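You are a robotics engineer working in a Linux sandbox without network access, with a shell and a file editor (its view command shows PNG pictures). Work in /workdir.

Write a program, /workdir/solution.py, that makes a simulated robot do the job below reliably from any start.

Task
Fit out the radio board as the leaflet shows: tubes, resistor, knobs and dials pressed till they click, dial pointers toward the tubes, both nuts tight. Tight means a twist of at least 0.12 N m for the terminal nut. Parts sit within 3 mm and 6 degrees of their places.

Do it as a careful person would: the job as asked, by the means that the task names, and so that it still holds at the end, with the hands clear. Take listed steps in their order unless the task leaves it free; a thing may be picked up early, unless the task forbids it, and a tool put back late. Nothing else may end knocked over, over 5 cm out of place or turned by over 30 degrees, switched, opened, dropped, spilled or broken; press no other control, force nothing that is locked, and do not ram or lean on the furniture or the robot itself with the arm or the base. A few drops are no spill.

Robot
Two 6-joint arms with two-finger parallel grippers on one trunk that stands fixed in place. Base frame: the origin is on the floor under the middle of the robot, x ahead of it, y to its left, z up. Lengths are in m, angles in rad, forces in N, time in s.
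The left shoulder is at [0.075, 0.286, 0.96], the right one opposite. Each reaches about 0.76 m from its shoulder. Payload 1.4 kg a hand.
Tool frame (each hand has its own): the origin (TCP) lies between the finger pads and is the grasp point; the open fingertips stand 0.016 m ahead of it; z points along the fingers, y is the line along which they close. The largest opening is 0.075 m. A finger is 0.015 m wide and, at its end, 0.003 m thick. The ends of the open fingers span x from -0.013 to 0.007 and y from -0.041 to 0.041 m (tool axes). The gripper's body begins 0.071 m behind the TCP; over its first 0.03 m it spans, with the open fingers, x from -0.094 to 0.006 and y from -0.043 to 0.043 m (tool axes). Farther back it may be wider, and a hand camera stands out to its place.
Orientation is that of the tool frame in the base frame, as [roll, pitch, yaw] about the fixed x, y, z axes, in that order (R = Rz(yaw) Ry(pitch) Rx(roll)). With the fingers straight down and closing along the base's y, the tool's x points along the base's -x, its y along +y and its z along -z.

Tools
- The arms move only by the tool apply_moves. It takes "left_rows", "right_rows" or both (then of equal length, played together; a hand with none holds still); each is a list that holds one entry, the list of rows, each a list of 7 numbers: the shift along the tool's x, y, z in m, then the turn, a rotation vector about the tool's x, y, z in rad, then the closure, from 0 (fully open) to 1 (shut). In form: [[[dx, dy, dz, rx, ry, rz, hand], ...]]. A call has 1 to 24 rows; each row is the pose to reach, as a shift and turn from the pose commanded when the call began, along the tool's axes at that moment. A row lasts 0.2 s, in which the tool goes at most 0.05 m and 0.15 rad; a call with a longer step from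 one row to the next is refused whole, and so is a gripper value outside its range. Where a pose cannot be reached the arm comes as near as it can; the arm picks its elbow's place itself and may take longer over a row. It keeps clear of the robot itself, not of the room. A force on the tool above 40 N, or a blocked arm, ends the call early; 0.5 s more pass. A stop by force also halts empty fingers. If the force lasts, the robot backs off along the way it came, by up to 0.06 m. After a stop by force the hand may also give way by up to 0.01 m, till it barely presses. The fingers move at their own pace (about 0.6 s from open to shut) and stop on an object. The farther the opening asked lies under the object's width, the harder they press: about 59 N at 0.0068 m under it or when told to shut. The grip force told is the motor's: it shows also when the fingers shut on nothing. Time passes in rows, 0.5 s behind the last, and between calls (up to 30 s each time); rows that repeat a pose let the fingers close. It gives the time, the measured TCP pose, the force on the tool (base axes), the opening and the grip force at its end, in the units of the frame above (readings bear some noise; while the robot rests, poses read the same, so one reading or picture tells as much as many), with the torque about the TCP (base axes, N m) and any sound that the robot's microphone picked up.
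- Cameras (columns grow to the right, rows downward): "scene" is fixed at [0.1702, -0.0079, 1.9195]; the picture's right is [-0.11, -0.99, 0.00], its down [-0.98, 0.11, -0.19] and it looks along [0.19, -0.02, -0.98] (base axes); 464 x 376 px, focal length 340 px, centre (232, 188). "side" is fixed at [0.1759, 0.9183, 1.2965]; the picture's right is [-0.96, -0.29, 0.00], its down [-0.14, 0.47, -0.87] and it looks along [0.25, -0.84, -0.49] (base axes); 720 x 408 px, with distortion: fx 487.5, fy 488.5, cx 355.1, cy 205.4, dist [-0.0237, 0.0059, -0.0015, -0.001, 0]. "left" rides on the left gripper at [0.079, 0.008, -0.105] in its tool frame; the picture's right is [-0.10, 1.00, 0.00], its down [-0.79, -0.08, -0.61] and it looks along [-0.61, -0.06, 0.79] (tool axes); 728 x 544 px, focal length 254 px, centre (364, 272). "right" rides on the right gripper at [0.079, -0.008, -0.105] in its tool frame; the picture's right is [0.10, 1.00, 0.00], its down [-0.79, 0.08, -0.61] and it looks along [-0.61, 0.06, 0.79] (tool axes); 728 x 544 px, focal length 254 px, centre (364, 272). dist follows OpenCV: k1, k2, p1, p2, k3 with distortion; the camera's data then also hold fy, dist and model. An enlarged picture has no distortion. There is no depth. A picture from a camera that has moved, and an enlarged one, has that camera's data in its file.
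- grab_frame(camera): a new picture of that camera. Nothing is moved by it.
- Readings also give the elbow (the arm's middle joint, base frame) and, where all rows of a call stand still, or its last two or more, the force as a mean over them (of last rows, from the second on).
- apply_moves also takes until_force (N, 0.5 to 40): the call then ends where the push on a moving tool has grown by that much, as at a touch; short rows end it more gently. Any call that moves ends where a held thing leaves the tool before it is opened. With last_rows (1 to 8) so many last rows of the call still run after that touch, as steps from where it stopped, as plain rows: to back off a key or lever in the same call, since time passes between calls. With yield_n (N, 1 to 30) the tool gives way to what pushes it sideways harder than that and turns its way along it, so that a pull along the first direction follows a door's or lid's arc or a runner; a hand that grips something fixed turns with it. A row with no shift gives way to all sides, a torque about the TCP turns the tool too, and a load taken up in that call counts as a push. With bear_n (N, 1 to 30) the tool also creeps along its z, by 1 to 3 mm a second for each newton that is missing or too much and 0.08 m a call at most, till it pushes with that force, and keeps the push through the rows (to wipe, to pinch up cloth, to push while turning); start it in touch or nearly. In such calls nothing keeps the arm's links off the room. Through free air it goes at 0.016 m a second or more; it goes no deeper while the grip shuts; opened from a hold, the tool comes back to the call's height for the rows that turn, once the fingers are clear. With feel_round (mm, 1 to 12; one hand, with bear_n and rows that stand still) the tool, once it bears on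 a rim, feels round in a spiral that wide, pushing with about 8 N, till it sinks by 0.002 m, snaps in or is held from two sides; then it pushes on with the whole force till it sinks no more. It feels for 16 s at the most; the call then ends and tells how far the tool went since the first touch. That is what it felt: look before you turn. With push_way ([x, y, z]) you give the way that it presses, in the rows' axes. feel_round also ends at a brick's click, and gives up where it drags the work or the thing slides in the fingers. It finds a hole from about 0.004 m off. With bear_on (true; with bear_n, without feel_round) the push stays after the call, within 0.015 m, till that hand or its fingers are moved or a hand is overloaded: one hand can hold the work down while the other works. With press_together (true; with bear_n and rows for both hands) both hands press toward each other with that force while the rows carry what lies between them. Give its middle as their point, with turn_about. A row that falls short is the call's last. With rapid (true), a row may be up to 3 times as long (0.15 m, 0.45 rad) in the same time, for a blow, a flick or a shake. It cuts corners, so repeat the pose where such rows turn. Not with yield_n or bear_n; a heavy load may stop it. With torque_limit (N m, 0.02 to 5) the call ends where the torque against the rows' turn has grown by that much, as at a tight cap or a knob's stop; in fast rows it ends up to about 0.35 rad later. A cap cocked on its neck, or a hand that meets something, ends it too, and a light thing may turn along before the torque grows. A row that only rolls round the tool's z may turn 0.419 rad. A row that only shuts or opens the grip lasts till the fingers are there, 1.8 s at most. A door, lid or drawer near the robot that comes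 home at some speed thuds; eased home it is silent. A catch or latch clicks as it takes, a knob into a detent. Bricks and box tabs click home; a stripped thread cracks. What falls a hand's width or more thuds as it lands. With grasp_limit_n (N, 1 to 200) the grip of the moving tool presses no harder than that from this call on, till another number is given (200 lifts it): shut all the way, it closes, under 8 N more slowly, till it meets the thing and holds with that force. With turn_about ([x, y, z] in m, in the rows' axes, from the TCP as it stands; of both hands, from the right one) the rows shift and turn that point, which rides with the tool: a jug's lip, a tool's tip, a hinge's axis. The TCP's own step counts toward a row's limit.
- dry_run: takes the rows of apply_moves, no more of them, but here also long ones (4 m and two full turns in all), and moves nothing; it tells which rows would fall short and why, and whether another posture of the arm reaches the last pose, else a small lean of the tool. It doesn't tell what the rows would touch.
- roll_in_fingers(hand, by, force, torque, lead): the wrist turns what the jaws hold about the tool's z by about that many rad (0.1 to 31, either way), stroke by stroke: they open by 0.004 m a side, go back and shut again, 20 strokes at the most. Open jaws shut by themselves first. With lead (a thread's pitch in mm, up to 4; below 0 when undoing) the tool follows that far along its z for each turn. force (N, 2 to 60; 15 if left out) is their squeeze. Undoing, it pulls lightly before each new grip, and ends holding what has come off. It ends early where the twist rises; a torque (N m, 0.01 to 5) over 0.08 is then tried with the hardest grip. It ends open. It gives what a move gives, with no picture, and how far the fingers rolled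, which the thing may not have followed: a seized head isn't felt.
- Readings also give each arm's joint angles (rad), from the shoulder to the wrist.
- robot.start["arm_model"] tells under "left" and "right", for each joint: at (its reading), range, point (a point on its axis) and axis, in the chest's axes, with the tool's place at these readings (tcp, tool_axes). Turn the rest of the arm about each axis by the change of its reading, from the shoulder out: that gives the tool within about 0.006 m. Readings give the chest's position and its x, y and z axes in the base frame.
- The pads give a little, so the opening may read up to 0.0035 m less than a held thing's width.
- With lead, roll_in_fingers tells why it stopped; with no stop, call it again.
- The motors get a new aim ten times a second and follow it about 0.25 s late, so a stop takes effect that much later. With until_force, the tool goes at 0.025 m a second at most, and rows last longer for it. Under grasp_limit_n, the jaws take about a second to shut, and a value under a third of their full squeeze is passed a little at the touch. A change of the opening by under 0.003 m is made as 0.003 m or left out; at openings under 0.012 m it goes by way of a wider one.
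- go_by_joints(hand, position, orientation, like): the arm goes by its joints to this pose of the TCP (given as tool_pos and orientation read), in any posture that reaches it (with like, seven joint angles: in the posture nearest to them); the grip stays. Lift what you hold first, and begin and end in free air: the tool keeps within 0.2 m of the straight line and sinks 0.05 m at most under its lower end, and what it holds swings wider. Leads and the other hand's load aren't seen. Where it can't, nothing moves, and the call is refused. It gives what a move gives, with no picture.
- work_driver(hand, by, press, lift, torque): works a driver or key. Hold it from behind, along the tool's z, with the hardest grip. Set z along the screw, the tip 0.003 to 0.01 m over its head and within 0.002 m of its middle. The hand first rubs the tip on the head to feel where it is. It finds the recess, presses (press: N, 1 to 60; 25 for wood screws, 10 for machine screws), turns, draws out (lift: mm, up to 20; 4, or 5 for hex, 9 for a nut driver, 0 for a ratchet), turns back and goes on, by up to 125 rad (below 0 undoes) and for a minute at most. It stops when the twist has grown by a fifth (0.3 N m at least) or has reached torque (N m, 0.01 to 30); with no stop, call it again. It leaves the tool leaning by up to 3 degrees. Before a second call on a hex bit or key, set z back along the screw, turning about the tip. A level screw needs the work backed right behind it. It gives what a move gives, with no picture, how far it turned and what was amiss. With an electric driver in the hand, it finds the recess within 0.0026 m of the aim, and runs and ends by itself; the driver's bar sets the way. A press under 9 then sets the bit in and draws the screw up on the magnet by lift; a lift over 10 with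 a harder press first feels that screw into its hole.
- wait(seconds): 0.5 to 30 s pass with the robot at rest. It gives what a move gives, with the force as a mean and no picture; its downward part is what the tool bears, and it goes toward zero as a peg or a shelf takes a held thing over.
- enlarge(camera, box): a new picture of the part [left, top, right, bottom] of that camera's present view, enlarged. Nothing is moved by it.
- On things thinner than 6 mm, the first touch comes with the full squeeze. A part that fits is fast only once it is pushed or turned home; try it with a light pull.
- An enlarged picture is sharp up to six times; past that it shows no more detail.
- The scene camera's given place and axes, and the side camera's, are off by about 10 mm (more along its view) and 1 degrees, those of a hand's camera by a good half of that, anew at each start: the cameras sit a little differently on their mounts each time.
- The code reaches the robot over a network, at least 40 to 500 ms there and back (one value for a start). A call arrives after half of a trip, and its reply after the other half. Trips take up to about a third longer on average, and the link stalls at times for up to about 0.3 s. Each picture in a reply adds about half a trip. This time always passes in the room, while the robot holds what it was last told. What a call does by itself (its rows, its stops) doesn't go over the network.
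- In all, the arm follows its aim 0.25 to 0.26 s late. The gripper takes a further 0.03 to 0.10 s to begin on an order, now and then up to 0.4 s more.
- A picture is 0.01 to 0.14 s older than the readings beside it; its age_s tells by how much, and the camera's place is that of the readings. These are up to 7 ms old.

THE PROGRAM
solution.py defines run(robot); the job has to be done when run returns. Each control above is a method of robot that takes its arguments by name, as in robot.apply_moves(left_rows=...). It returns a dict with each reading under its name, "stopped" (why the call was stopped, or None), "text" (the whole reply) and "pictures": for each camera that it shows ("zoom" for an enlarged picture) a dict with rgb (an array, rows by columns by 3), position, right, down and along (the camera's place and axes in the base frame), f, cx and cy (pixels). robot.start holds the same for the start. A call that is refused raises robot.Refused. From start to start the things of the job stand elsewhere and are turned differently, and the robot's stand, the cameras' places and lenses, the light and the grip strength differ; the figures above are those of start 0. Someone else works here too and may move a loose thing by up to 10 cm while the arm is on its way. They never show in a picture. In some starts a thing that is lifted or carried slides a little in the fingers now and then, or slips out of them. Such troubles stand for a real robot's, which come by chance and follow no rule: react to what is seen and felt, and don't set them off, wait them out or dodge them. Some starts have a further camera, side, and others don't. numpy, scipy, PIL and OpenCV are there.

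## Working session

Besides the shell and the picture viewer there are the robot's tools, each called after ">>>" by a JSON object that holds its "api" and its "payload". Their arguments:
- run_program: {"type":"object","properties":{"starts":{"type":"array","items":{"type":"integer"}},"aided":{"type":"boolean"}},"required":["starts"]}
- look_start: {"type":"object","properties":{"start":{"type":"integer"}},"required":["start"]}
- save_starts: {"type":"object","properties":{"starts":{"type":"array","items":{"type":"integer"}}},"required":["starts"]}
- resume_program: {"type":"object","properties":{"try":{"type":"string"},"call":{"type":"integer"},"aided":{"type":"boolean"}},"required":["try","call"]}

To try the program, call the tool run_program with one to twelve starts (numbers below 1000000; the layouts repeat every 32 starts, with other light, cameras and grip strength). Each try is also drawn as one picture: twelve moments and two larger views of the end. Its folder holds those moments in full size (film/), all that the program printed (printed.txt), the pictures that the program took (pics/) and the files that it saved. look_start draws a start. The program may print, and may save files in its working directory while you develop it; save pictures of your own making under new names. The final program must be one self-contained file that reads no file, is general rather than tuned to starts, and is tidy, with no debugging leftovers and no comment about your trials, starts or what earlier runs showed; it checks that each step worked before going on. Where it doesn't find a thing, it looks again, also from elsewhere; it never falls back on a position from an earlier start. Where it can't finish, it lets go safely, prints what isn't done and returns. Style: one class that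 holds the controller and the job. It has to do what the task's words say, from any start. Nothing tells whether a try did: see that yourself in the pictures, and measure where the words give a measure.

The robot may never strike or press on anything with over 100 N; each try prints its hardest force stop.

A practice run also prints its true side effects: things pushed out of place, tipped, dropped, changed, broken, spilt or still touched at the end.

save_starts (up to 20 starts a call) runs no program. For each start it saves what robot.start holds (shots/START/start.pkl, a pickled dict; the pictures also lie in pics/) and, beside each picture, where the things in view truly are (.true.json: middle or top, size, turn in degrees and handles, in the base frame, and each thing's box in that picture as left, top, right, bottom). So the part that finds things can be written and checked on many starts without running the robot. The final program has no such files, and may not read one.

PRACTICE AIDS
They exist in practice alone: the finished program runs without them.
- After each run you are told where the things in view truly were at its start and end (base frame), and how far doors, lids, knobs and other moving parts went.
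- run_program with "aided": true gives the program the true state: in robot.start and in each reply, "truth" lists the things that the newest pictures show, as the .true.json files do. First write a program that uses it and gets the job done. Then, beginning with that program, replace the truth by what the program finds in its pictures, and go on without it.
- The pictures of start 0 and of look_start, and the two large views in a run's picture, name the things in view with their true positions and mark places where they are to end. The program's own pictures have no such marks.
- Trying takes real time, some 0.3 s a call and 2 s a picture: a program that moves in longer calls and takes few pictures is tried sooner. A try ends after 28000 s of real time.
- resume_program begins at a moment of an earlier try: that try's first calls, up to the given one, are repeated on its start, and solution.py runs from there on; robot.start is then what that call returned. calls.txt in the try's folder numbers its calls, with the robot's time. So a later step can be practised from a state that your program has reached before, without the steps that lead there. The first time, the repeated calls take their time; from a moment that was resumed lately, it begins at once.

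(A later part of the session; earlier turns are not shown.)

View /workdir/tmp/m.png

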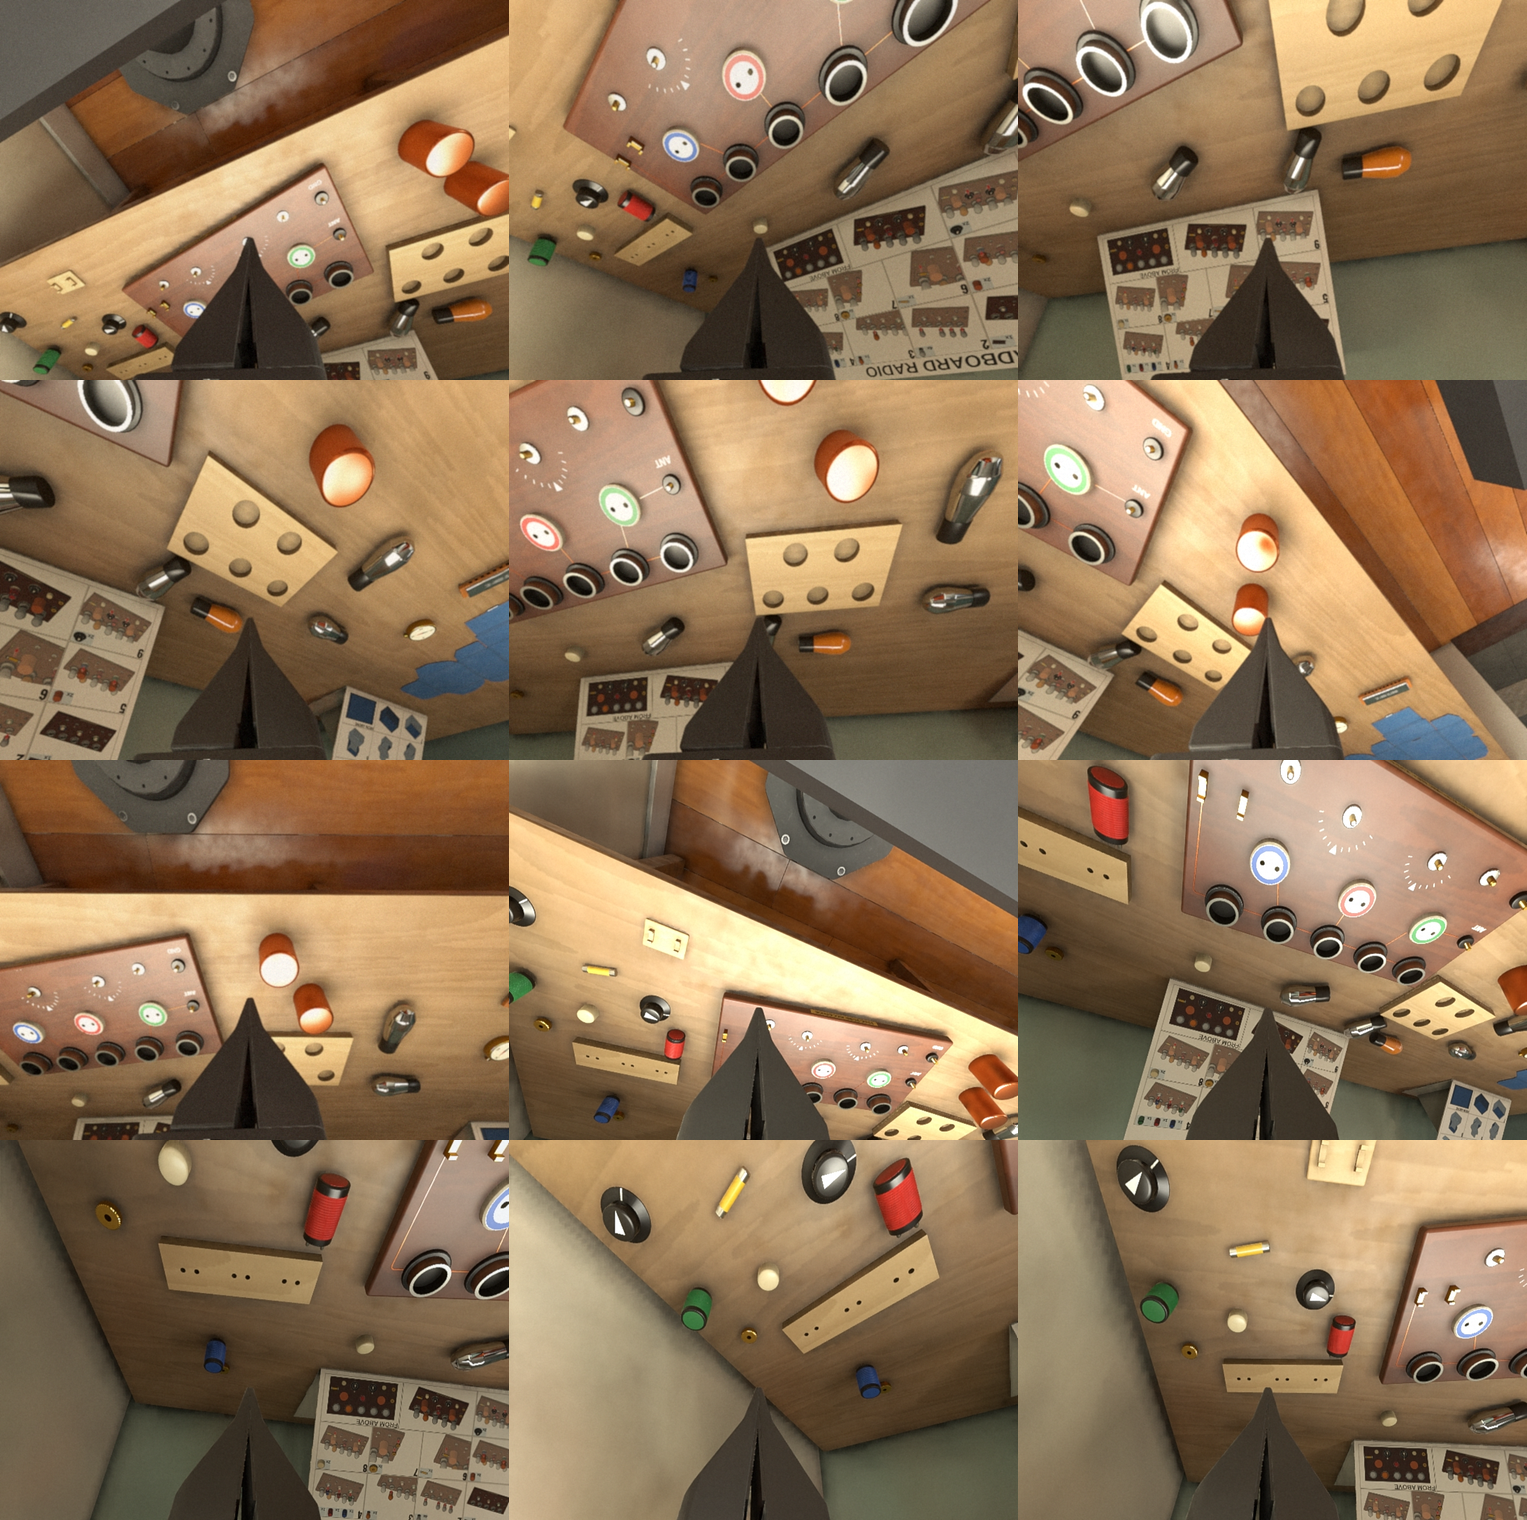

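```bash
cd /workdir && wc -l src/*.py dev/*.py && cat src/a_head.py
```

```text
   162 src/a_head.py
   475 src/b_model.py
   219 src/c_control.py
   151 src/d_plan.py
   111 src/e_handle.py
    32 src/f_nut.py
    23 dev/b1.py
    18 dev/b2.py
    46 dev/b3.py
    26 dev/b4.py
    33 dev/b5.py
    37 dev/b6.py
    25 dev/b7.py
    13 dev/c1.py
    28 dev/c2.py
    20 dev/e1.py
    28 dev/e2.py
    25 dev/e3.py
    21 dev/e4.py
    19 dev/e5.py
    56 dev/env0.py
    27 dev/exp.py
    44 dev/kin.py
    15 dev/lib.py
    51 dev/refine.py
    47 dev/sv.py
    47 dev/tap.py
    97 dev/trk.py
    50 dev/x1.py
    26 dev/x10.py
    30 dev/x2.py
    22 dev/x3.py
    20 dev/x4.py
    15 dev/x5.py
    13 dev/x6.py
    18 dev/x7.py
    33 dev/x8.py
    31 dev/x9.py
  2154 total
"""Fit out the breadboard radio in the order of its leaflet.

Both arms calibrate themselves on the board's markings, find the loose parts
with the hand cameras and fit them one by one under visual control.
Poses are 4x4 matrices in the base frame and may come in batches.
"""
from types import SimpleNamespace

import cv2
import numpy as np
from scipy.optimize import least_squares
from scipy.spatial.transform import Rotation

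MM = 1e-3
DEG = np.pi / 180
X, Y, Z = 0, 1, 2


def turn(axis, angle):
    """Pose turned about one coordinate axis."""
    angle = np.asarray(angle, float)
    pose = np.tile(np.eye(4), angle.shape + (1, 1))
    i, j = (axis + 1) % 3, (axis + 2) % 3
    pose[..., i, i] = pose[..., j, j] = np.cos(angle)
    pose[..., j, i] = np.sin(angle)
    pose[..., i, j] = -np.sin(angle)
    return pose


def shift(x=0.0, y=0.0, z=0.0):
    """Pose moved along the coordinate axes."""
    offset = np.stack(np.broadcast_arrays(x, y, z), -1)
    pose = np.tile(np.eye(4), offset.shape[:-1] + (1, 1))
    pose[..., :3, 3] = offset
    return pose


def invert(pose):
    inverse = np.array(pose)
    inverse[..., :3, :3] = np.swapaxes(pose[..., :3, :3], -1, -2)
    inverse[..., :3, 3:] = -inverse[..., :3, :3] @ pose[..., :3, 3:]
    return inverse


def to_pose(step):
    """Pose from a shift followed by a rotation vector."""
    step = np.asarray(step, float)
    pose = shift(step[..., 0], step[..., 1], step[..., 2])
    pose[..., :3, :3] = Rotation.from_rotvec(step[..., 3:]).as_matrix()
    return pose


def to_step(pose):
    return np.concatenate([pose[..., :3, 3], Rotation.from_matrix(pose[..., :3, :3]).as_rotvec()], -1)


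def carry(pose, points):
    """Points of a frame, seen from the frame that the pose is given in."""
    return points @ np.swapaxes(pose[..., :3, :3], -1, -2) + pose[..., None, :3, 3]


def length(vectors):
    return np.linalg.norm(vectors, axis=-1)


def unit(vectors):
    return vectors / (length(vectors)[..., None] + 1e-12)


def grid(*axes):
    """All combinations of the given values, as one flat array for each axis."""
    return [values.ravel() for values in np.meshgrid(*axes, indexing="ij")]


def wrap(angle, period=2 * np.pi):
    return (angle + period / 2) % period - period / 2


def heading_of(pose):
    return np.arctan2(pose[1, 0], pose[0, 0])


def pointing(heading, lean, roll=0.0):
    """Tool orientation: fingers down, leaning toward a heading, camera behind them."""
    return turn(Z, heading) @ turn(Y, np.pi - np.asarray(lean)) @ turn(Z, roll)


# The robot. Each joint is given by its axis and its offset from the joint before.
SIDE = {"left": 1, "right": -1}
JOINTS = ((Z, shift()), (Y, shift(0.02)), (Y, shift(z=0.264)),
          (Y, shift(-0.06, 0, 0.245)), (X, shift(z=0.074)), (Z, shift()))
FLANGE = shift(0.044, 0, 0.1663)
LOWEST = np.array([-2.5, -1.5, 0.36, -1.51, -1.51, -2.03])
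HIGHEST = np.array([2.5, 2.0, 2.95, 1.51, 1.51, 2.03])
STIFFNESS = np.array([80.0, 80.0, 80.0, 10.0, 10.0, 10.0])
FRICTION_LAG = np.array([0.15, 0.4, 0.3, 0.25, 0.2, 0.2]) * DEG
JOINT_STEP = np.array([0.14, 0.14, 0.16, 0.25, 0.25, 0.3])
RUN_UP = np.array([0.7, 1.2, 1.0, 1.6, 1.6, 1.6]) * DEG
MASSES = ((1, 1.47, (0, 0, 0.132)), (2, 0.98, (-0.03, 0, 0.122)), (3, 0.47, (0, 0, 0.037)),
          (4, 0.4, (0, 0, 0.03)), (5, 0.7, (0.009, 0, 0.086)))
MOUNT = {"left": to_pose([0.0794, 0.0077, -0.1045, -0.4964, -0.5473, 1.6020]),
         "right": to_pose([0.0791, -0.0077, -0.1040, -0.5332, -0.4845, 1.4156])}
OPENING = 0.075
PARKED = np.array([0, -0.29, 2.0, 1.44, 0, 0])
# Spread of an arm's errors: joint offsets, sag, foot pose and camera mount.
ARM_SPREAD = np.r_[0.01, 0.02, 0.02, 0.05, 0.05, 0.05, 1e-6, 0.001, 0.002, 0.006, 0.015, 1e-6,
                   [0.004] * 3, 0.015, 0.02, 0.002, [0.005] * 3, [0.008] * 3]
# Corners (x, z, thickness) of a finger and (x, y, z) of the gripper's body.
FINGER = np.array([(6, 16, 3), (-7, 16, 3), (6, -10, 8), (6, -45, 21), (6, -62, 21),
                   (-67, -36, 12), (-100, -52, 21), (-100, -62, 21)]) * MM
BODY = np.array(grid((-96, 7), (-46, 46), (-60, -90))).T * MM


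def outward(hand, x, y):
    """Heading from an arm's foot to a place."""
    return np.arctan2(y - 0.3 * SIDE[hand], x - 0.06)


def chain(angles):
    """Frames of the six joints and of the tool, seen from the arm's foot."""
    frames = [np.eye(4)]
    for k, (axis, offset) in enumerate(JOINTS):
        frames.append(frames[-1] @ offset @ turn(axis, angles[..., k]))
    return frames[1:] + [frames[-1] @ FLANGE]


def solve_chain(pose):
    """Joint angles, elbow up, for a tool pose seen from the arm's foot; NaN out of reach."""
    wrist = pose @ invert(FLANGE)
    swing = np.arctan2(wrist[..., 1, 3], wrist[..., 0, 3])
    wrist = turn(Z, -swing) @ wrist
    pitch = np.arctan2(wrist[..., 0, 2], wrist[..., 2, 2]) % (2 * np.pi)
    out = wrist[..., 0, 3] - 0.02 - 0.074 * np.sin(pitch)
    up = wrist[..., 2, 3] - 0.074 * np.cos(pitch)
    upper, fore = 0.264, np.hypot(0.06, 0.245)
    cosine = (out ** 2 + up ** 2 - upper ** 2 - fore ** 2) / (2 * upper * fore)
    bend = np.where(abs(cosine) < 1, np.arccos(np.clip(cosine, -1, 1)), np.nan)
    shoulder = np.arctan2(out, up) - np.arctan2(fore * np.sin(bend), upper + fore * cosine)
    elbow = bend + np.arctan2(0.06, 0.245)
    return np.stack([swing, shoulder, elbow, pitch - shoulder - elbow, -np.arcsin(np.clip(wrist[..., 1, 2], -1, 1)),
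                     np.arctan2(wrist[..., 1, 0], wrist[..., 1, 1])], -1)


def joint_torques(frames, point, force, joints=6):
    """Torques that a force at a point puts on the first joints."""
    torques = np.zeros(point.shape[:-1] + (6,))
    for k in range(joints):
        moment = np.cross(point - frames[k][..., :3, 3], force)
        torques[..., k] = (moment * frames[k][..., :3, JOINTS[k][0]]).sum(-1)
    return torques


def weight_torques(angles):
    frames = chain(angles)
    return sum(joint_torques(frames, (frames[k] @ np.r_[centre, 1])[..., :3], (0, 0, -9.81 * mass), k + 1)
               for k, mass, centre in MASSES)


def finger_corners(width):
    """Corners of both fingers in the tool frame."""
    x, z, thickness = np.vstack([FINGER, FINGER * (1, 1, 0)]).T
    return [np.c_[x, side * (width / 2 + thickness), z] for side in (-1, 1)]
```

```bash
cd /workdir && cat src/b_model.py
```

```text
# Colours are square roots of RGB. Shiny surfaces take any colour, so they have none.
BLACK, WHITE, CREAM = (0.25, 0.25, 0.25), (0.95, 0.92, 0.88), (0.9, 0.85, 0.72)
WOOD, MAHOGANY = (0.72, 0.62, 0.5), (0.55, 0.42, 0.38)
BRASS, AMBER, COPPER, YELLOW = (0.72, 0.58, 0.3), (0.82, 0.56, 0.25), (0.75, 0.45, 0.28), (0.95, 0.8, 0.3)
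GREEN, RED, BLUE = (0.42, 0.65, 0.42), (0.8, 0.38, 0.36), (0.42, 0.52, 0.78)
SHINY = (np.nan,) * 3


def turned(*outline):
    """Solid of revolution from nodes (radius mm, height mm, colour up to the next node)."""
    outline = outline if outline[0][1] == outline[1][1] else ((0, *outline[0][1:]), *outline)
    nodes = np.array([node[:2] for node in outline]) * MM
    return SimpleNamespace(nodes=nodes, colours=np.array([node[2] for node in outline[:-1]]),
                           radius=nodes[:, 0].max(), height=nodes[:, 1].max())


def outer_radius(solid, heights):
    rising = solid.nodes[:solid.nodes[:, 1].argmax() + 1]
    return np.interp(heights, rising[:, 1], rising[:, 0], left=0, right=0)


def is_hidden(solid, points, eye):
    sight = points[:, None] + unit(eye - points)[:, None] * np.geomspace(0.002, 0.08, 14)[:, None]
    return (length(sight[..., :2]) < outer_radius(solid, sight[..., 2]) - 0.3 * MM).any(1)


def solid_edges(solid, eye, backdrop, spacing=2 * MM):
    """Visible edges of a turned solid as rows of point, tangent and contrast (right minus left)."""
    nodes, colours = solid.nodes, solid.colours
    slopes = np.diff(nodes, axis=0)
    normals = unit(slopes[:, ::-1] * (1, -1))
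    distance, bearing = np.hypot(eye[0], eye[1]), np.arctan2(eye[1], eye[0])
    rows = [np.zeros((0, 9))]
    for k in range(1, len(slopes)):
        radius, height = nodes[k]
        angle = np.linspace(0, 2 * np.pi, max(8, int(2 * np.pi * radius / spacing)), endpoint=False)
        below, above = normals[k - 1:k + 1] @ [distance * np.cos(angle - bearing) - radius,
                                               np.full_like(angle, eye[2] - height)] > 0
        convex = slopes[k - 1, 0] * slopes[k, 1] > slopes[k - 1, 1] * slopes[k, 0]
        painted = not np.array_equal(colours[k - 1], colours[k], equal_nan=True)
        contrast = np.where(below[:, None], colours[k - 1], backdrop) - np.where(above[:, None], colours[k], backdrop)
        tangent = np.c_[-np.sin(angle), np.cos(angle), 0 * angle]
        ring = np.c_[radius * np.cos(angle), radius * np.sin(angle), height + 0 * angle, tangent, contrast]
        rows.append(ring[(below & above & painted) | ((below != above) & convex)])
    for k in np.flatnonzero(normals[:, 0] > 0.1):
        cosine = normals[k] @ (nodes[k] - (0, eye[2])) / (normals[k, 0] * distance + 1e-12)
        count = round(length(slopes[k]) / spacing)
        if abs(cosine) < 1 and count:
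            radius, height = (nodes[k] + (np.arange(count)[:, None] + 0.5) / count * slopes[k]).T
            for side in (-1, 1):
                angle = bearing + side * np.arccos(cosine)
                out = np.array([np.cos(angle), np.sin(angle)])
                shared = np.r_[side * unit(np.r_[slopes[k, 0] * out, slopes[k, 1]]), backdrop - colours[k]]
                rows.append(np.c_[radius[:, None] * out, height, np.tile(shared, (count, 1))])
    edges = np.vstack(rows)
    return edges[~is_hidden(solid, edges[:, :3], eye)]


def outline_edges(corners, contrast, count=3):
    """Edges of a flat mark whose corners (mm) run counter-clockwise; contrast is outside minus inside."""
    corners = np.array(corners, float) * MM
    sides = np.roll(corners, -1, 0) - corners
    return np.array([np.r_[corner + side * share, unit(side), contrast] for corner, side in zip(corners, sides)
                     for share in np.linspace(0, 1, count + 2)[1:-1] if length(side) > 2 * MM])


def carry_edges(pose, edges):
    return np.c_[carry(pose, edges[:, :3]), edges[:, 3:6] @ pose[:3, :3].T, edges[:, 6:]]


# The board. Its frame lies in the middle of its top, x along it, y toward the tubes.
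TABLE = 0.74
BOARD_TOP = 0.0243
SOCKETS = [(x, 64) for x in (-140, -70, 0, 70, 140)]
COIL_PLACES = [(-105, 0), (0, 0), (105, 0)]
SHAFTS = [(-113, -70), (113, -70), (-50, -62), (50, -62)]
POSTS = [(-168, -4), (-168, -66)]
CLIPS = (159.7, -35.8)
SOCKET = turned((22.8, 0, BLACK), (22.8, 3.3, BLACK), (21.6, 4.5, BLACK), (18.7, 4.5, SHINY), (18.7, 19.7, CREAM),
                (15.3, 19.7, BLACK), (15.3, 4, BLACK))
SHAFT = turned((8.3, 0, SHINY), (8.3, 2.6, WHITE), (7.8, 3.3, WHITE), (3, 3.3, BRASS), (3, 12.9, BRASS), (1.7, 14.4, BRASS),
               (0, 14.4, BRASS))
POST = turned((8.9, 0, BLACK), (8.9, 6.5, BLACK), (8, 7.5, BLACK), (2.8, 7.5, BRASS), (2.8, 17, BRASS), (1.9, 18.6, BRASS),
              (0, 18.6, BRASS))
COIL_BASE = {colour: turned((20.7, 0, CREAM), (20.8, 7.5, CREAM), (19.2, 9.7, CREAM), (18.2, 9.7, colour),
                            (13.5, 9.7, CREAM), (0, 9.7, CREAM)) for colour in (GREEN, RED, BLUE)}
PIN_HOLE = turned((4, 9.7, CREAM), (2.5, 9.7, BLACK), (0, 9.7, BLACK))
FIXTURES = ([(SOCKET, x, y) for x, y in SOCKETS] + [(SHAFT, x, y) for x, y in SHAFTS] + [(POST, x, y) for x, y in POSTS]
            + [(COIL_BASE[colour], x, y) for colour, (x, y) in zip((GREEN, RED, BLUE), COIL_PLACES)]
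            + [(PIN_HOLE, x + pin, y) for x, y in COIL_PLACES for pin in (-8, 8)])
PRINT = np.subtract(MAHOGANY, WHITE)
POINTER_MARK = outline_edges([(0, 24.2, 0), (4, 32.8, 0), (-4, 32.8, 0)], PRINT)
TICK_MARK = outline_edges([(0.4, 26.5, 0), (0.4, 30, 0), (-0.4, 30, 0), (-0.4, 26.5, 0)], PRINT, 1)
MARKS = np.vstack([carry_edges(shift(x * MM, -62 * MM) @ turn(Z, 15 * DEG * k), TICK_MARK if k else POINTER_MARK)
                   for x in (-50, 50) for k in range(-5, 6)])


def board_edges(eye):
    return np.vstack([MARKS] + [carry_edges(shift(x * MM, y * MM), solid_edges(
        solid, eye - (x * MM, y * MM, 0), MAHOGANY, 4 * MM)) for solid, x, y in FIXTURES])


def project(view, points):
    """Picture coordinates of points; those behind the camera land far outside."""
    local = (points - view.pose[:3, 3]) @ view.pose[:3, :3]
    return local[..., :2] / np.maximum(local[..., 2:], 1e-4) * view.focal + view.centre - 0.5


def eye_in(view, pose):
    return (invert(pose) @ view.pose[:, 3])[:3]


def sample(image, pixels):
    pixels = np.clip(pixels, -9, 9999).astype(np.float32)
    return cv2.remap(image, pixels[..., 0], pixels[..., 1], cv2.INTER_LINEAR)


def blur(image, sigma):
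    return cv2.GaussianBlur(image, (0, 0), sigma)


def blurred(view, sigma):
    """The view's image, smoothed by about so many pixels."""
    level = round(2 * np.log2(max(sigma, 0.7)))
    if level not in view.smoothed:
        view.smoothed[level] = blur(view.image, 2 ** (level / 2))
    return view.smoothed[level]


def hide(view, points):
    """Mark what the hull of these points covers in the view as not to be used."""
    if ((points - view.pose[:3, 3]) @ view.pose[:3, 2]).min() > 0.005:
        hull = cv2.convexHull(np.clip(project(view, points), -2e4, 2e4).astype(np.int32))
        cv2.fillConvexPoly(view.clear, hull, 0)
        cv2.polylines(view.clear, [hull], True, 0, int(view.focal / 40))


def find_edges(view, edges, pose, reach):
    """Look across each edge for steps in colour; rows of gradient, noise, three offsets and their strengths."""
    rays = edges[:, :3] - eye_in(view, pose)
    across = unit(np.cross(rays, edges[:, 3:6]))
    middle = project(view, carry(pose, edges[:, :3]))
    stride = (project(view, carry(pose, edges[:, :3] + across * 1e-4)) - middle) * 1e4
    usable = sample(view.clear, middle[None])[0] == 255 if len(edges) else np.zeros(0, bool)
    if not usable.any():
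        return np.zeros((0, 13))
    edges, across, middle, stride = edges[usable], across[usable], middle[usable], stride[usable]
    pixel = 1 / length(stride)
    reach = np.maximum(reach, 1.5 * pixel)
    step = np.maximum(reach / 12, 0.5 * pixel)
    offsets = step[:, None] * np.arange(-18, 19)
    profile = sample(blurred(view, np.median(step / pixel)), middle[:, None] + offsets[..., None] * stride[:, None])
    change = profile[:, 4:] - profile[:, :-4]
    expected = (change * unit(np.nan_to_num(edges[:, None, 6:]))).sum(-1)
    response = np.where(np.isnan(edges[:, 6:7]), length(change), expected)
    before, here, after = response[:, :-2], response[:, 1:-1], response[:, 2:]
    bend = np.minimum(before + after - 2 * here, -1e-9)
    offsets = offsets[:, 3:-3] + step[:, None] * np.clip(0.5 * (before - after) / bend, -1, 1)
    strength = np.maximum(here, 0) ** 2 * ((here >= before) & (here > after) & (abs(offsets) < 1.3 * reach[:, None]))
    strength = strength / (strength + 0.05 ** 2 + 0.15 * strength.sum(1, keepdims=True)) * 1.2
    best = np.arange(len(edges))[:, None], np.argsort(-strength, 1)[:, :3]
    noise = np.hypot(np.hypot(0.15 * MM, 0.4 * pixel), 0.4 * step)
    return np.c_[across, np.cross(edges[:, :3], across), noise, offsets[best], strength[best]]


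def fit_edges(views, edges_for, pose, information, reaches):
    """Move a model onto its edges in the views, held near the first pose by the prior information.

    Many trial moves are refined side by side. Gives the best one's pose, the share
    of its edges that were found, their number and what they tell.
    """
    first = pose
    for reach in np.multiply(reaches, MM):
        found = np.vstack([find_edges(view, edges_for(eye_in(view, pose)), pose, reach) for view in views])
        gradient, noise, offsets, strengths = found[:, :6], found[:, 6], found[:, 7:10], found[:, 10:]
        products = (gradient[:, :, None] * gradient[:, None]).reshape(-1, 36)
        moved = to_step(invert(first) @ pose)
        spread = np.linalg.inv(information + gradient.T @ gradient / (len(found) + 1) / (0.3 * reach) ** 2)
        steps = TRIALS @ np.linalg.cholesky(spread).T
        for share in (0.4, 0.25, 0.15, 0.1, 0.1, 0.1):
            misses = (offsets - (steps @ gradient.T)[..., None]) / np.maximum(share * reach, 1.5 * noise)[:, None]
            agreement = strengths / (1 + misses ** 2) ** 2
            weights = agreement / (2 * noise[:, None]) ** 2
            told = (weights.sum(-1) @ products).reshape(-1, 6, 6)
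            pull = (weights * offsets).sum(-1) @ gradient - information @ moved
            steps = np.linalg.solve(told + information, pull[..., None])[..., 0]
        counts = (strengths * np.exp(-0.5 * misses ** 2)).max(-1).sum(-1)
        best = np.argmax(counts - 2 * (((moved + steps) @ information) * (moved + steps)).sum(-1))
        pose = pose @ to_pose(steps[best])
    return SimpleNamespace(pose=pose, share=counts[best] / max(len(found), 10), count=counts[best], information=told[best])


TRIALS = np.random.default_rng(0).normal(size=(24, 6)) * np.linspace(0, 1, 24)[:, None] ** 0.3


def certainty(*spreads):
    """Information matrix from the spreads of three shifts (mm) and three turns (degrees)."""
    return np.diag(1 / (np.array(spreads) * np.repeat([MM, DEG], 3)) ** 2)


# Maps of the table seen from above: rows run along x, columns along y.
CELL = 2.5 * MM
MAP_X, MAP_Y = np.meshgrid(np.arange(0.12, 0.88, CELL), np.arange(-0.72, 0.72, CELL), indexing="ij")


def map_pixels(view, height):
    return project(view, np.stack([MAP_X, MAP_Y, np.full_like(MAP_X, height)], -1))


def spot_board(view):
    """Likely board poses, best first: where dark sockets, pale coil bases and washers lie in their pattern."""
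    grey = np.log(view.image.mean(-1))
    patterns = []
    for places, radius, height, sign in ((SOCKETS, 15, 14, -1), (COIL_PLACES, 20, 10, 1), (SHAFTS, 8, 3, 1)):
        pixels = map_pixels(view, TABLE + BOARD_TOP + height * MM)
        above, cells = sample(grey, pixels), radius * MM / CELL
        blob = sign * (blur(above, 0.5 * cells) - blur(above, 1.1 * cells))
        slope = np.hypot(*np.gradient(blur(above, 0.8 * cells))) * cells
        evidence = np.clip((blob - slope) / 0.06, 0, 1) * (sample(view.clear, pixels) == 255)
        patterns += [(blur(cv2.dilate(evidence, np.ones((5, 5))), 1.5), x * MM, y * MM) for x, y in places]
    matches = []
    for yaw in np.arange(0, 360, 2) * DEG:
        score = 0
        for evidence, x, y in patterns:
            offset = np.round((turn(Z, yaw) @ (x, y, 0, 1))[:2] / CELL).astype(int)
            score = score + np.roll(evidence, -offset, (0, 1))
        at = np.unravel_index(score.argmax(), score.shape)
        matches.append((score[at], shift(MAP_X[at], MAP_Y[at], TABLE + BOARD_TOP) @ turn(Z, yaw)))
    return [pose for _, pose in sorted(matches, key=lambda match: -match[0])[:6]]


def search_board(view, guesses):
    """Fit the board from rough guesses, shaking them a little until one fit is convincing."""
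    shakes = np.random.default_rng(0).normal(size=(8, 6)) * np.repeat([4 * MM, 2.5 * DEG], 3) * (1, 1, 2, 1, 1, 0.3)
    best = None
    for shake in [np.zeros(6), *shakes]:
        for guess in guesses:
            fit = fit_edges([view], board_edges, guess @ to_pose(shake), certainty(15, 15, 15, 3, 3, 3),
                            (9, 7, 5, 4, 3, 2, 1.5, 1))
            if best is None or fit.count > best.count:
                best = fit
            if best.share > 0.48 and best.count > 60:
                return best
    return best if best.share > 0.38 and best.count > 60 else None


def tool_pose(hand, angles, errors):
    """True tool pose of an arm with these errors at these motor angles."""
    bent = angles + errors[:6] + errors[6:12] * weight_torques(angles)
    return foot_pose(hand, errors) @ chain(bent)[-1]


def foot_pose(hand, errors):
    return shift(0.06, 0.3 * SIDE[hand], 0.96) @ to_pose(errors[12:18])


def camera_mount(hand, errors):
    return MOUNT[hand] @ to_pose(errors[18:24])


NO_ERRORS = np.zeros(24)


def block(pose, half_x, half_y, bottom, top, radius=0.0):
    """Obstacle: an upright box in the pose's frame, widened by a radius; a cylinder where the box is thin."""
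    return invert(pose @ shift(z=(bottom + top) / 2)), np.array([half_x, half_y, (top - bottom) / 2]), radius


def distance_to(obstacles, points):
    """Distance from each point to the table or the nearest obstacle; those far from it are left out."""
    flat = points.reshape(-1, 3)
    columns, nearest = np.ascontiguousarray(flat.T, np.float32), flat[:, 2] - TABLE
    for inverse, half, radius in obstacles:
        centre = -inverse[:3, 3] @ inverse[:3, :3]
        reach = half @ abs(inverse[:3, :3]) + radius + 0.05
        near = np.flatnonzero(columns[2] < np.float32(centre[2] + reach[2]))
        for axis in (Y, X):
            near = near[abs(columns[axis, near] - centre[axis]) < reach[axis]]
        if len(near):
            x, y, z = abs(inverse[:3, :3] @ columns[:, near] + inverse[:3, 3:]) - half[:, None]
            side = np.hypot(np.maximum(x, 0), np.maximum(y, 0)) + np.minimum(np.maximum(x, y), 0) - radius
            outside = np.hypot(np.maximum(side, 0), np.maximum(z, 0))
            nearest[near] = np.minimum(nearest[near], outside + np.minimum(np.maximum(side, z), 0))
    return nearest.reshape(points.shape[:-1])


# Balls that cover a finger (x, z, radius) and the rest of the hand (x, y, z, radius).
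FINGER_BALLS = np.array([
    (4.5, 14.5, 1.6), (-5.5, 14.5, 1.6), (4, 8, 2.2), (-12, 7, 2.2), (3, 0, 3), (-7, 0, 3), (-19, 0, 3), (2, -9, 4),
    (-12, -11, 4), (-28, -9, 4), (1, -20, 5.5), (-19, -23, 6), (-38, -19, 5), (-1, -33, 8), (-30, -36, 8),
    (-52, -31, 6), (-4, -51, 11), (-25, -52, 11), (-48, -50, 11), (-70, -48, 10), (-91, -55, 10)]) * MM
HAND_BALLS = np.array(
    [(x, y, -75, 18) for x in (-80, -44, -8) for y in (-32, 0, 32)] + [(-44, 0, z, 34) for z in (-105, -135, -166)]
    + [(-84, 0, -100, 18), (0, 0, -113, 12), (28, 0, -114, 12), (56, 0, -115, 14), (88, 0, -117, 23)]) * MM
LINK_BALLS = {3: np.array([(0, 0, 0, 42), (-55, 0, 74, 38), (-55, 0, 35, 32)]) * MM,
              2: np.array([(-60, 0, 185, 34), (-60, 0, 125, 34)]) * MM}


def hand_balls(width):
    x, z, radius = FINGER_BALLS.T
    return np.vstack([np.c_[x, side * (width / 2 + radius), z, radius] for side in (-1, 1)] + [HAND_BALLS])


def place_block(pose, item):
    return item[0] @ invert(pose), item[1], item[2]


def peg(x, y, radius, top, bottom=0):
    return block(shift(x * MM, y * MM), 0, 0, bottom * MM, top * MM, radius * MM)


CLIP_BLOCKS = [block(shift((CLIPS[0] + x) * MM, (CLIPS[1] + y) * MM), 2.9 * MM, half * MM, 0, top * MM)
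               for x in (-17, 17) for y, half, top in ((-6.8, 1.4, 13.2), (6.8, 1.4, 13.2), (0, 8, 7.5))]
BOARD_BLOCKS = ([block(shift(), 0.19, 0.1, -BOARD_TOP, 0)] + CLIP_BLOCKS
                + [peg(x, y, 20, 20) for x, y in SOCKETS] + [peg(x, y, 21.5, 10) for x, y in COIL_PLACES]
                + [peg(x, y, 3, 14.5) for x, y in SHAFTS] + [peg(x, y, 3, 18.6) for x, y in POSTS]
                + [peg(x, y, 9, 7.5) for x, y in POSTS])


# The parts. Their frames lie in the middle of their feet, z along their axes.
def kind(name, solid, bands, grip, extras=(), marks=np.zeros((0, 9)), period=0.0):
    """A kind of part, covered by bands and held by its grip band; each is radius, bottom and top in mm.

    Extras are further solids with their x in mm. The period is the turn after which it looks the same.
    """
    balls = [(0, 0, height, radius) for radius, bottom, top in bands for height in
             np.linspace(bottom + min(radius, top - bottom) / 2, top - min(radius, top - bottom) / 2, 3)]
    return SimpleNamespace(name=name, solid=solid, extras=extras, marks=marks, period=period, grip=np.array(grip) * MM,
                           blocks=[peg(0, 0, radius, top, bottom) for radius, bottom, top in bands],
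                           balls=np.array(balls) * MM, height=bands[-1][2] * MM, radius=max(bands)[0] * MM)


def tube(name, colour):
    return kind(name, turned((14.3, 0, BLACK), (15, 0.8, BLACK), (15, 25, BLACK), (14.2, 25, colour), (19.1, 55, colour),
                             (19.1, 71, colour), (12.5, 84.5, colour), (6, 88.7, colour), (0, 90, colour)),
                [(15, 0, 30), (19.2, 30, 90)], (19.1, 55, 71))


def coil(name, colour):
    return kind(name, turned((14.6, 9, BLACK), (14.6, 15.2, colour), (15, 15.8, colour), (15, 48.4, colour),
                             (14.6, 48.9, BLACK), (14.6, 54.6, BLACK), (13.2, 56, BLACK), (11.6, 56, colour), (0, 56, colour)),
                [(10, 0, 9), (15, 9, 56)], (15, 20, 54), [(PIN, -8), (PIN, 8)], period=np.pi)


PIN = turned((1, 0, SHINY), (2, 1.8, SHINY), (2, 9, SHINY))
DIAL_MARKS = np.vstack([
    outline_edges([(0, 13, 24.3), (-4.7, -7.2, 24.3), (4.7, -7.2, 24.3)], np.subtract(BLACK, WHITE), 10),
    outline_edges([(0.6, 16, 6.8), (0.6, 23, 3.4), (-0.6, 23, 3.4), (-0.6, 16, 6.8)], np.subtract(BLACK, WHITE))])
KINDS = {k.name: k for k in (
    tube("silvered tube", SHINY), tube("amber tube", AMBER),
    coil("green coil", GREEN), coil("red coil", RED), coil("blue coil", BLUE),
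    kind("can", turned((24.5, 0, COPPER), (24.3, 63.5, COPPER), (23.7, 65.3, COPPER), (22, 66, COPPER), (0, 66, COPPER)),
         [(24.5, 0, 66)], (24.5, 15, 63)),
    kind("resistor", turned((5, 0, SHINY), (5, 7.2, YELLOW), (5, 36.8, SHINY), (5, 44, SHINY), (0, 44, SHINY)),
         [(5, 0, 44)], (5, 10, 34)),
    kind("nut", turned((7.8, 0, BRASS), (7.8, 4.5, BRASS), (11.3, 4.5, BRASS), (11.3, 12, BRASS), (10.6, 13, BRASS),
                       (3.3, 13, BLACK), (3.3, 0, BLACK)), [(11.5, 0, 13)], (11.4, 4.5, 13)),
    kind("knob", turned((12.45, 0, CREAM), (12.4, 17, CREAM), (11.4, 18.8, CREAM), (9.7, 19.5, CREAM), (0, 19.5, CREAM)),
         [(12.5, 0, 19.5)], (12.5, 2, 17.5)),
    kind("dial", turned((24, 0, BLACK), (24, 2.5, BLACK), (14.7, 7, BLACK), (14.7, 21.5, BLACK), (14, 23.3, BLACK),
                        (12.2, 24, BLACK), (0, 24, BLACK)), [(24, 0, 4), (19, 0, 6), (14.7, 6, 24)], (15, 8, 22),
         marks=DIAL_MARKS, period=2 * np.pi))}


def telling_edges(kind_of_part, eye):
    """Visible edges that tell how a part is spun about its axis."""
    edges = np.vstack([kind_of_part.marks] + [carry_edges(shift(x * MM), solid_edges(
        solid, eye - (x * MM, 0, 0), np.array(SHINY), 0.75 * MM)) for solid, x in kind_of_part.extras])
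    return edges[~is_hidden(kind_of_part.solid, edges[:, :3], eye)]


def part_edges(kind_of_part, eye, backdrop):
    return np.vstack([solid_edges(kind_of_part.solid, eye, backdrop, 1.5 * MM), telling_edges(kind_of_part, eye)])


def find_spin(views, kind_of_part, pose):
    """The pose, spun to where its pins or marks show best, and by how much that beats any other spin."""
    spins = np.arange(-kind_of_part.period / 2, kind_of_part.period / 2, 3 * DEG)
    scores = np.zeros(len(spins))
    for k, spun in enumerate(pose @ turn(Z, spins)):
        for view in views:
            found = find_edges(view, telling_edges(kind_of_part, eye_in(view, spun)), spun, 0.6 * MM)
            near = np.exp(-0.5 * (found[:, 7:10] / (2 * found[:, 6:7])) ** 2)
            scores[k] += ((found[:, 10:] * near).max(1) - 0.2).sum()
    best = scores.argmax()
    apart = abs(wrap(spins - spins[best], kind_of_part.period)) > 25 * DEG
    return pose @ turn(Z, spins[best]), scores[best] - max(scores[apart].max(), 0)


# The flat face of a finger: rows (a, b, c) of a x + b z < c.
PAD = np.array([(1, 0, 5 * MM), (0, 1, 15 * MM), (0, -1, 8 * MM), (-1, 0, 12 * MM), (-0.65, 0.76, 15.5 * MM)])


def to_grasps(kind_of_part, values):
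    """Tool poses in a part's frame that close across its axis, and how much of its grip band lies on the pads.

    Values run from 0 to 1: the height in the band, the heading, the lean and the place on the pad.
    """
    _, bottom, top = kind_of_part.grip
    height, heading, lean, x, z = np.moveaxis(values, -1, 0)
    grasps = (shift(z=bottom + height * (top - bottom)) @ pointing(2 * np.pi * heading, 5.4 * lean - 2.7)
              @ shift((6 - 10 * x) * MM, 0, (4 - 18 * z) * MM))
    band = carry(invert(grasps), np.linspace((0, 0, bottom), (0, 0, top), 24))
    return grasps, (band[..., ::2] @ PAD[:, :2].T < PAD[:, 2]).all(-1).mean(-1) * (top - bottom)


def jaws(kind_of_part, gap):
    """Opening that leaves this gap on each side of a part."""
    return min(2 * (kind_of_part.grip[0] + gap), OPENING)


def corners_of(kind_of_part, pose, margin=0.0):
    reach = kind_of_part.radius + margin
    return carry(pose, np.array(grid((-reach, reach), (-reach, reach), (-margin, kind_of_part.height + margin))).T)


def fit_part(views, kind_of_part, pose, information, reaches, backdrop=SHINY):
    return fit_edges(views, lambda eye: part_edges(kind_of_part, eye, np.array(backdrop)), pose, information, reaches)


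def reframe(information, pose):
    """Information about moves in an outer frame, restated for moves of a frame at this pose in it."""
    rotation = pose[:3, :3]
    change = np.block([[rotation, np.cross(pose[:3, 3], rotation.T).T], [np.zeros((3, 3)), rotation]])
    return change.T @ information @ change


def resting(kind_of_part, pose, across, up, tilt, yaw):
    """Prior for a part on a level top, from spreads (mm, degrees) about its middle in the room's axes."""
    middle = (pose @ (0, 0, kind_of_part.height / 2, 1))[:3]
    return reframe(certainty(across, across, up, tilt, tilt, yaw), shift(*-middle) @ pose)


def block_points(item):
    """Points whose hull is a round obstacle."""
    inverse, half, radius = item
    angle, z = grid(np.arange(12) * np.pi / 6, (-half[2], half[2]))
    return carry(invert(inverse), np.c_[radius * np.cos(angle), radius * np.sin(angle), z])


def settle_spin(kind_of_part, pose, like):
    """The same pose, with a round part spun about its axis to be most like another."""
    return pose if kind_of_part.period else pose @ turn(Z, -heading_of(invert(like) @ pose))


def place(name, x, y, z, entry, force, play, above=0, pose=shift()):
    """Where a part belongs (mm): it meets its mount so much higher, takes that push and has that play.

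    Where it has to pass over something on its way down, it starts from farther above.
    """
    return SimpleNamespace(kind=KINDS[name], seat=shift(x * MM, y * MM, z * MM) @ pose, entry=entry * MM, force=force,
                           play=play * MM, headroom=(max(entry, above) + 12) * MM)


ON_ITS_SIDE = turn(Y, np.pi / 2) @ shift(z=-KINDS["resistor"].height / 2)
PLACES = ([place("silvered tube", *SOCKETS[k], 5.7, 14, 26, 1.0) for k in (0, 1, 2, 4)]
          + [place("amber tube", *SOCKETS[3], 5.7, 14, 26, 1.0)]
          + [place(colour + " coil", *spot, 1.2, 8.7, 0, 0.7) for colour, spot in zip(("green", "red", "blue"), COIL_PLACES)]
          + [place("can", *COIL_PLACES[k], 0, 9.7, 0, 1.3, above=57) for k in (0, 2)]
          + [place("resistor", *CLIPS, 12.5, 5, 26, 0.8, pose=ON_ITS_SIDE)]
          + [place("nut", *spot, 13.2, 5.4, 0, 0.6) for spot in POSTS]
          + [place(name, *spot, 3.8, 10.6, 26, 0.7) for name, spot in zip(("knob", "knob", "dial", "dial"), SHAFTS)])
THREAD, PITCH, TWIST = 6 * MM, 1 * MM, 0.2
GAP, BACK_OFF, HOVER = 6 * MM, 45 * MM, 6 * MM


def centred(grasp):
    """The grasp once the fingers have drawn the part's axis into the plane between them."""
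    held = invert(grasp)
    axis, foot = held[:3, 2], held[:3, 3]
    level = unit(axis * (1, 0, 1))
    middle = foot - axis * (foot @ axis)
    return invert(shift(*middle * (1, 0, 1)) @ to_pose(np.r_[0, 0, 0, np.cross(axis, level)]) @ shift(*-middle) @ held)
```

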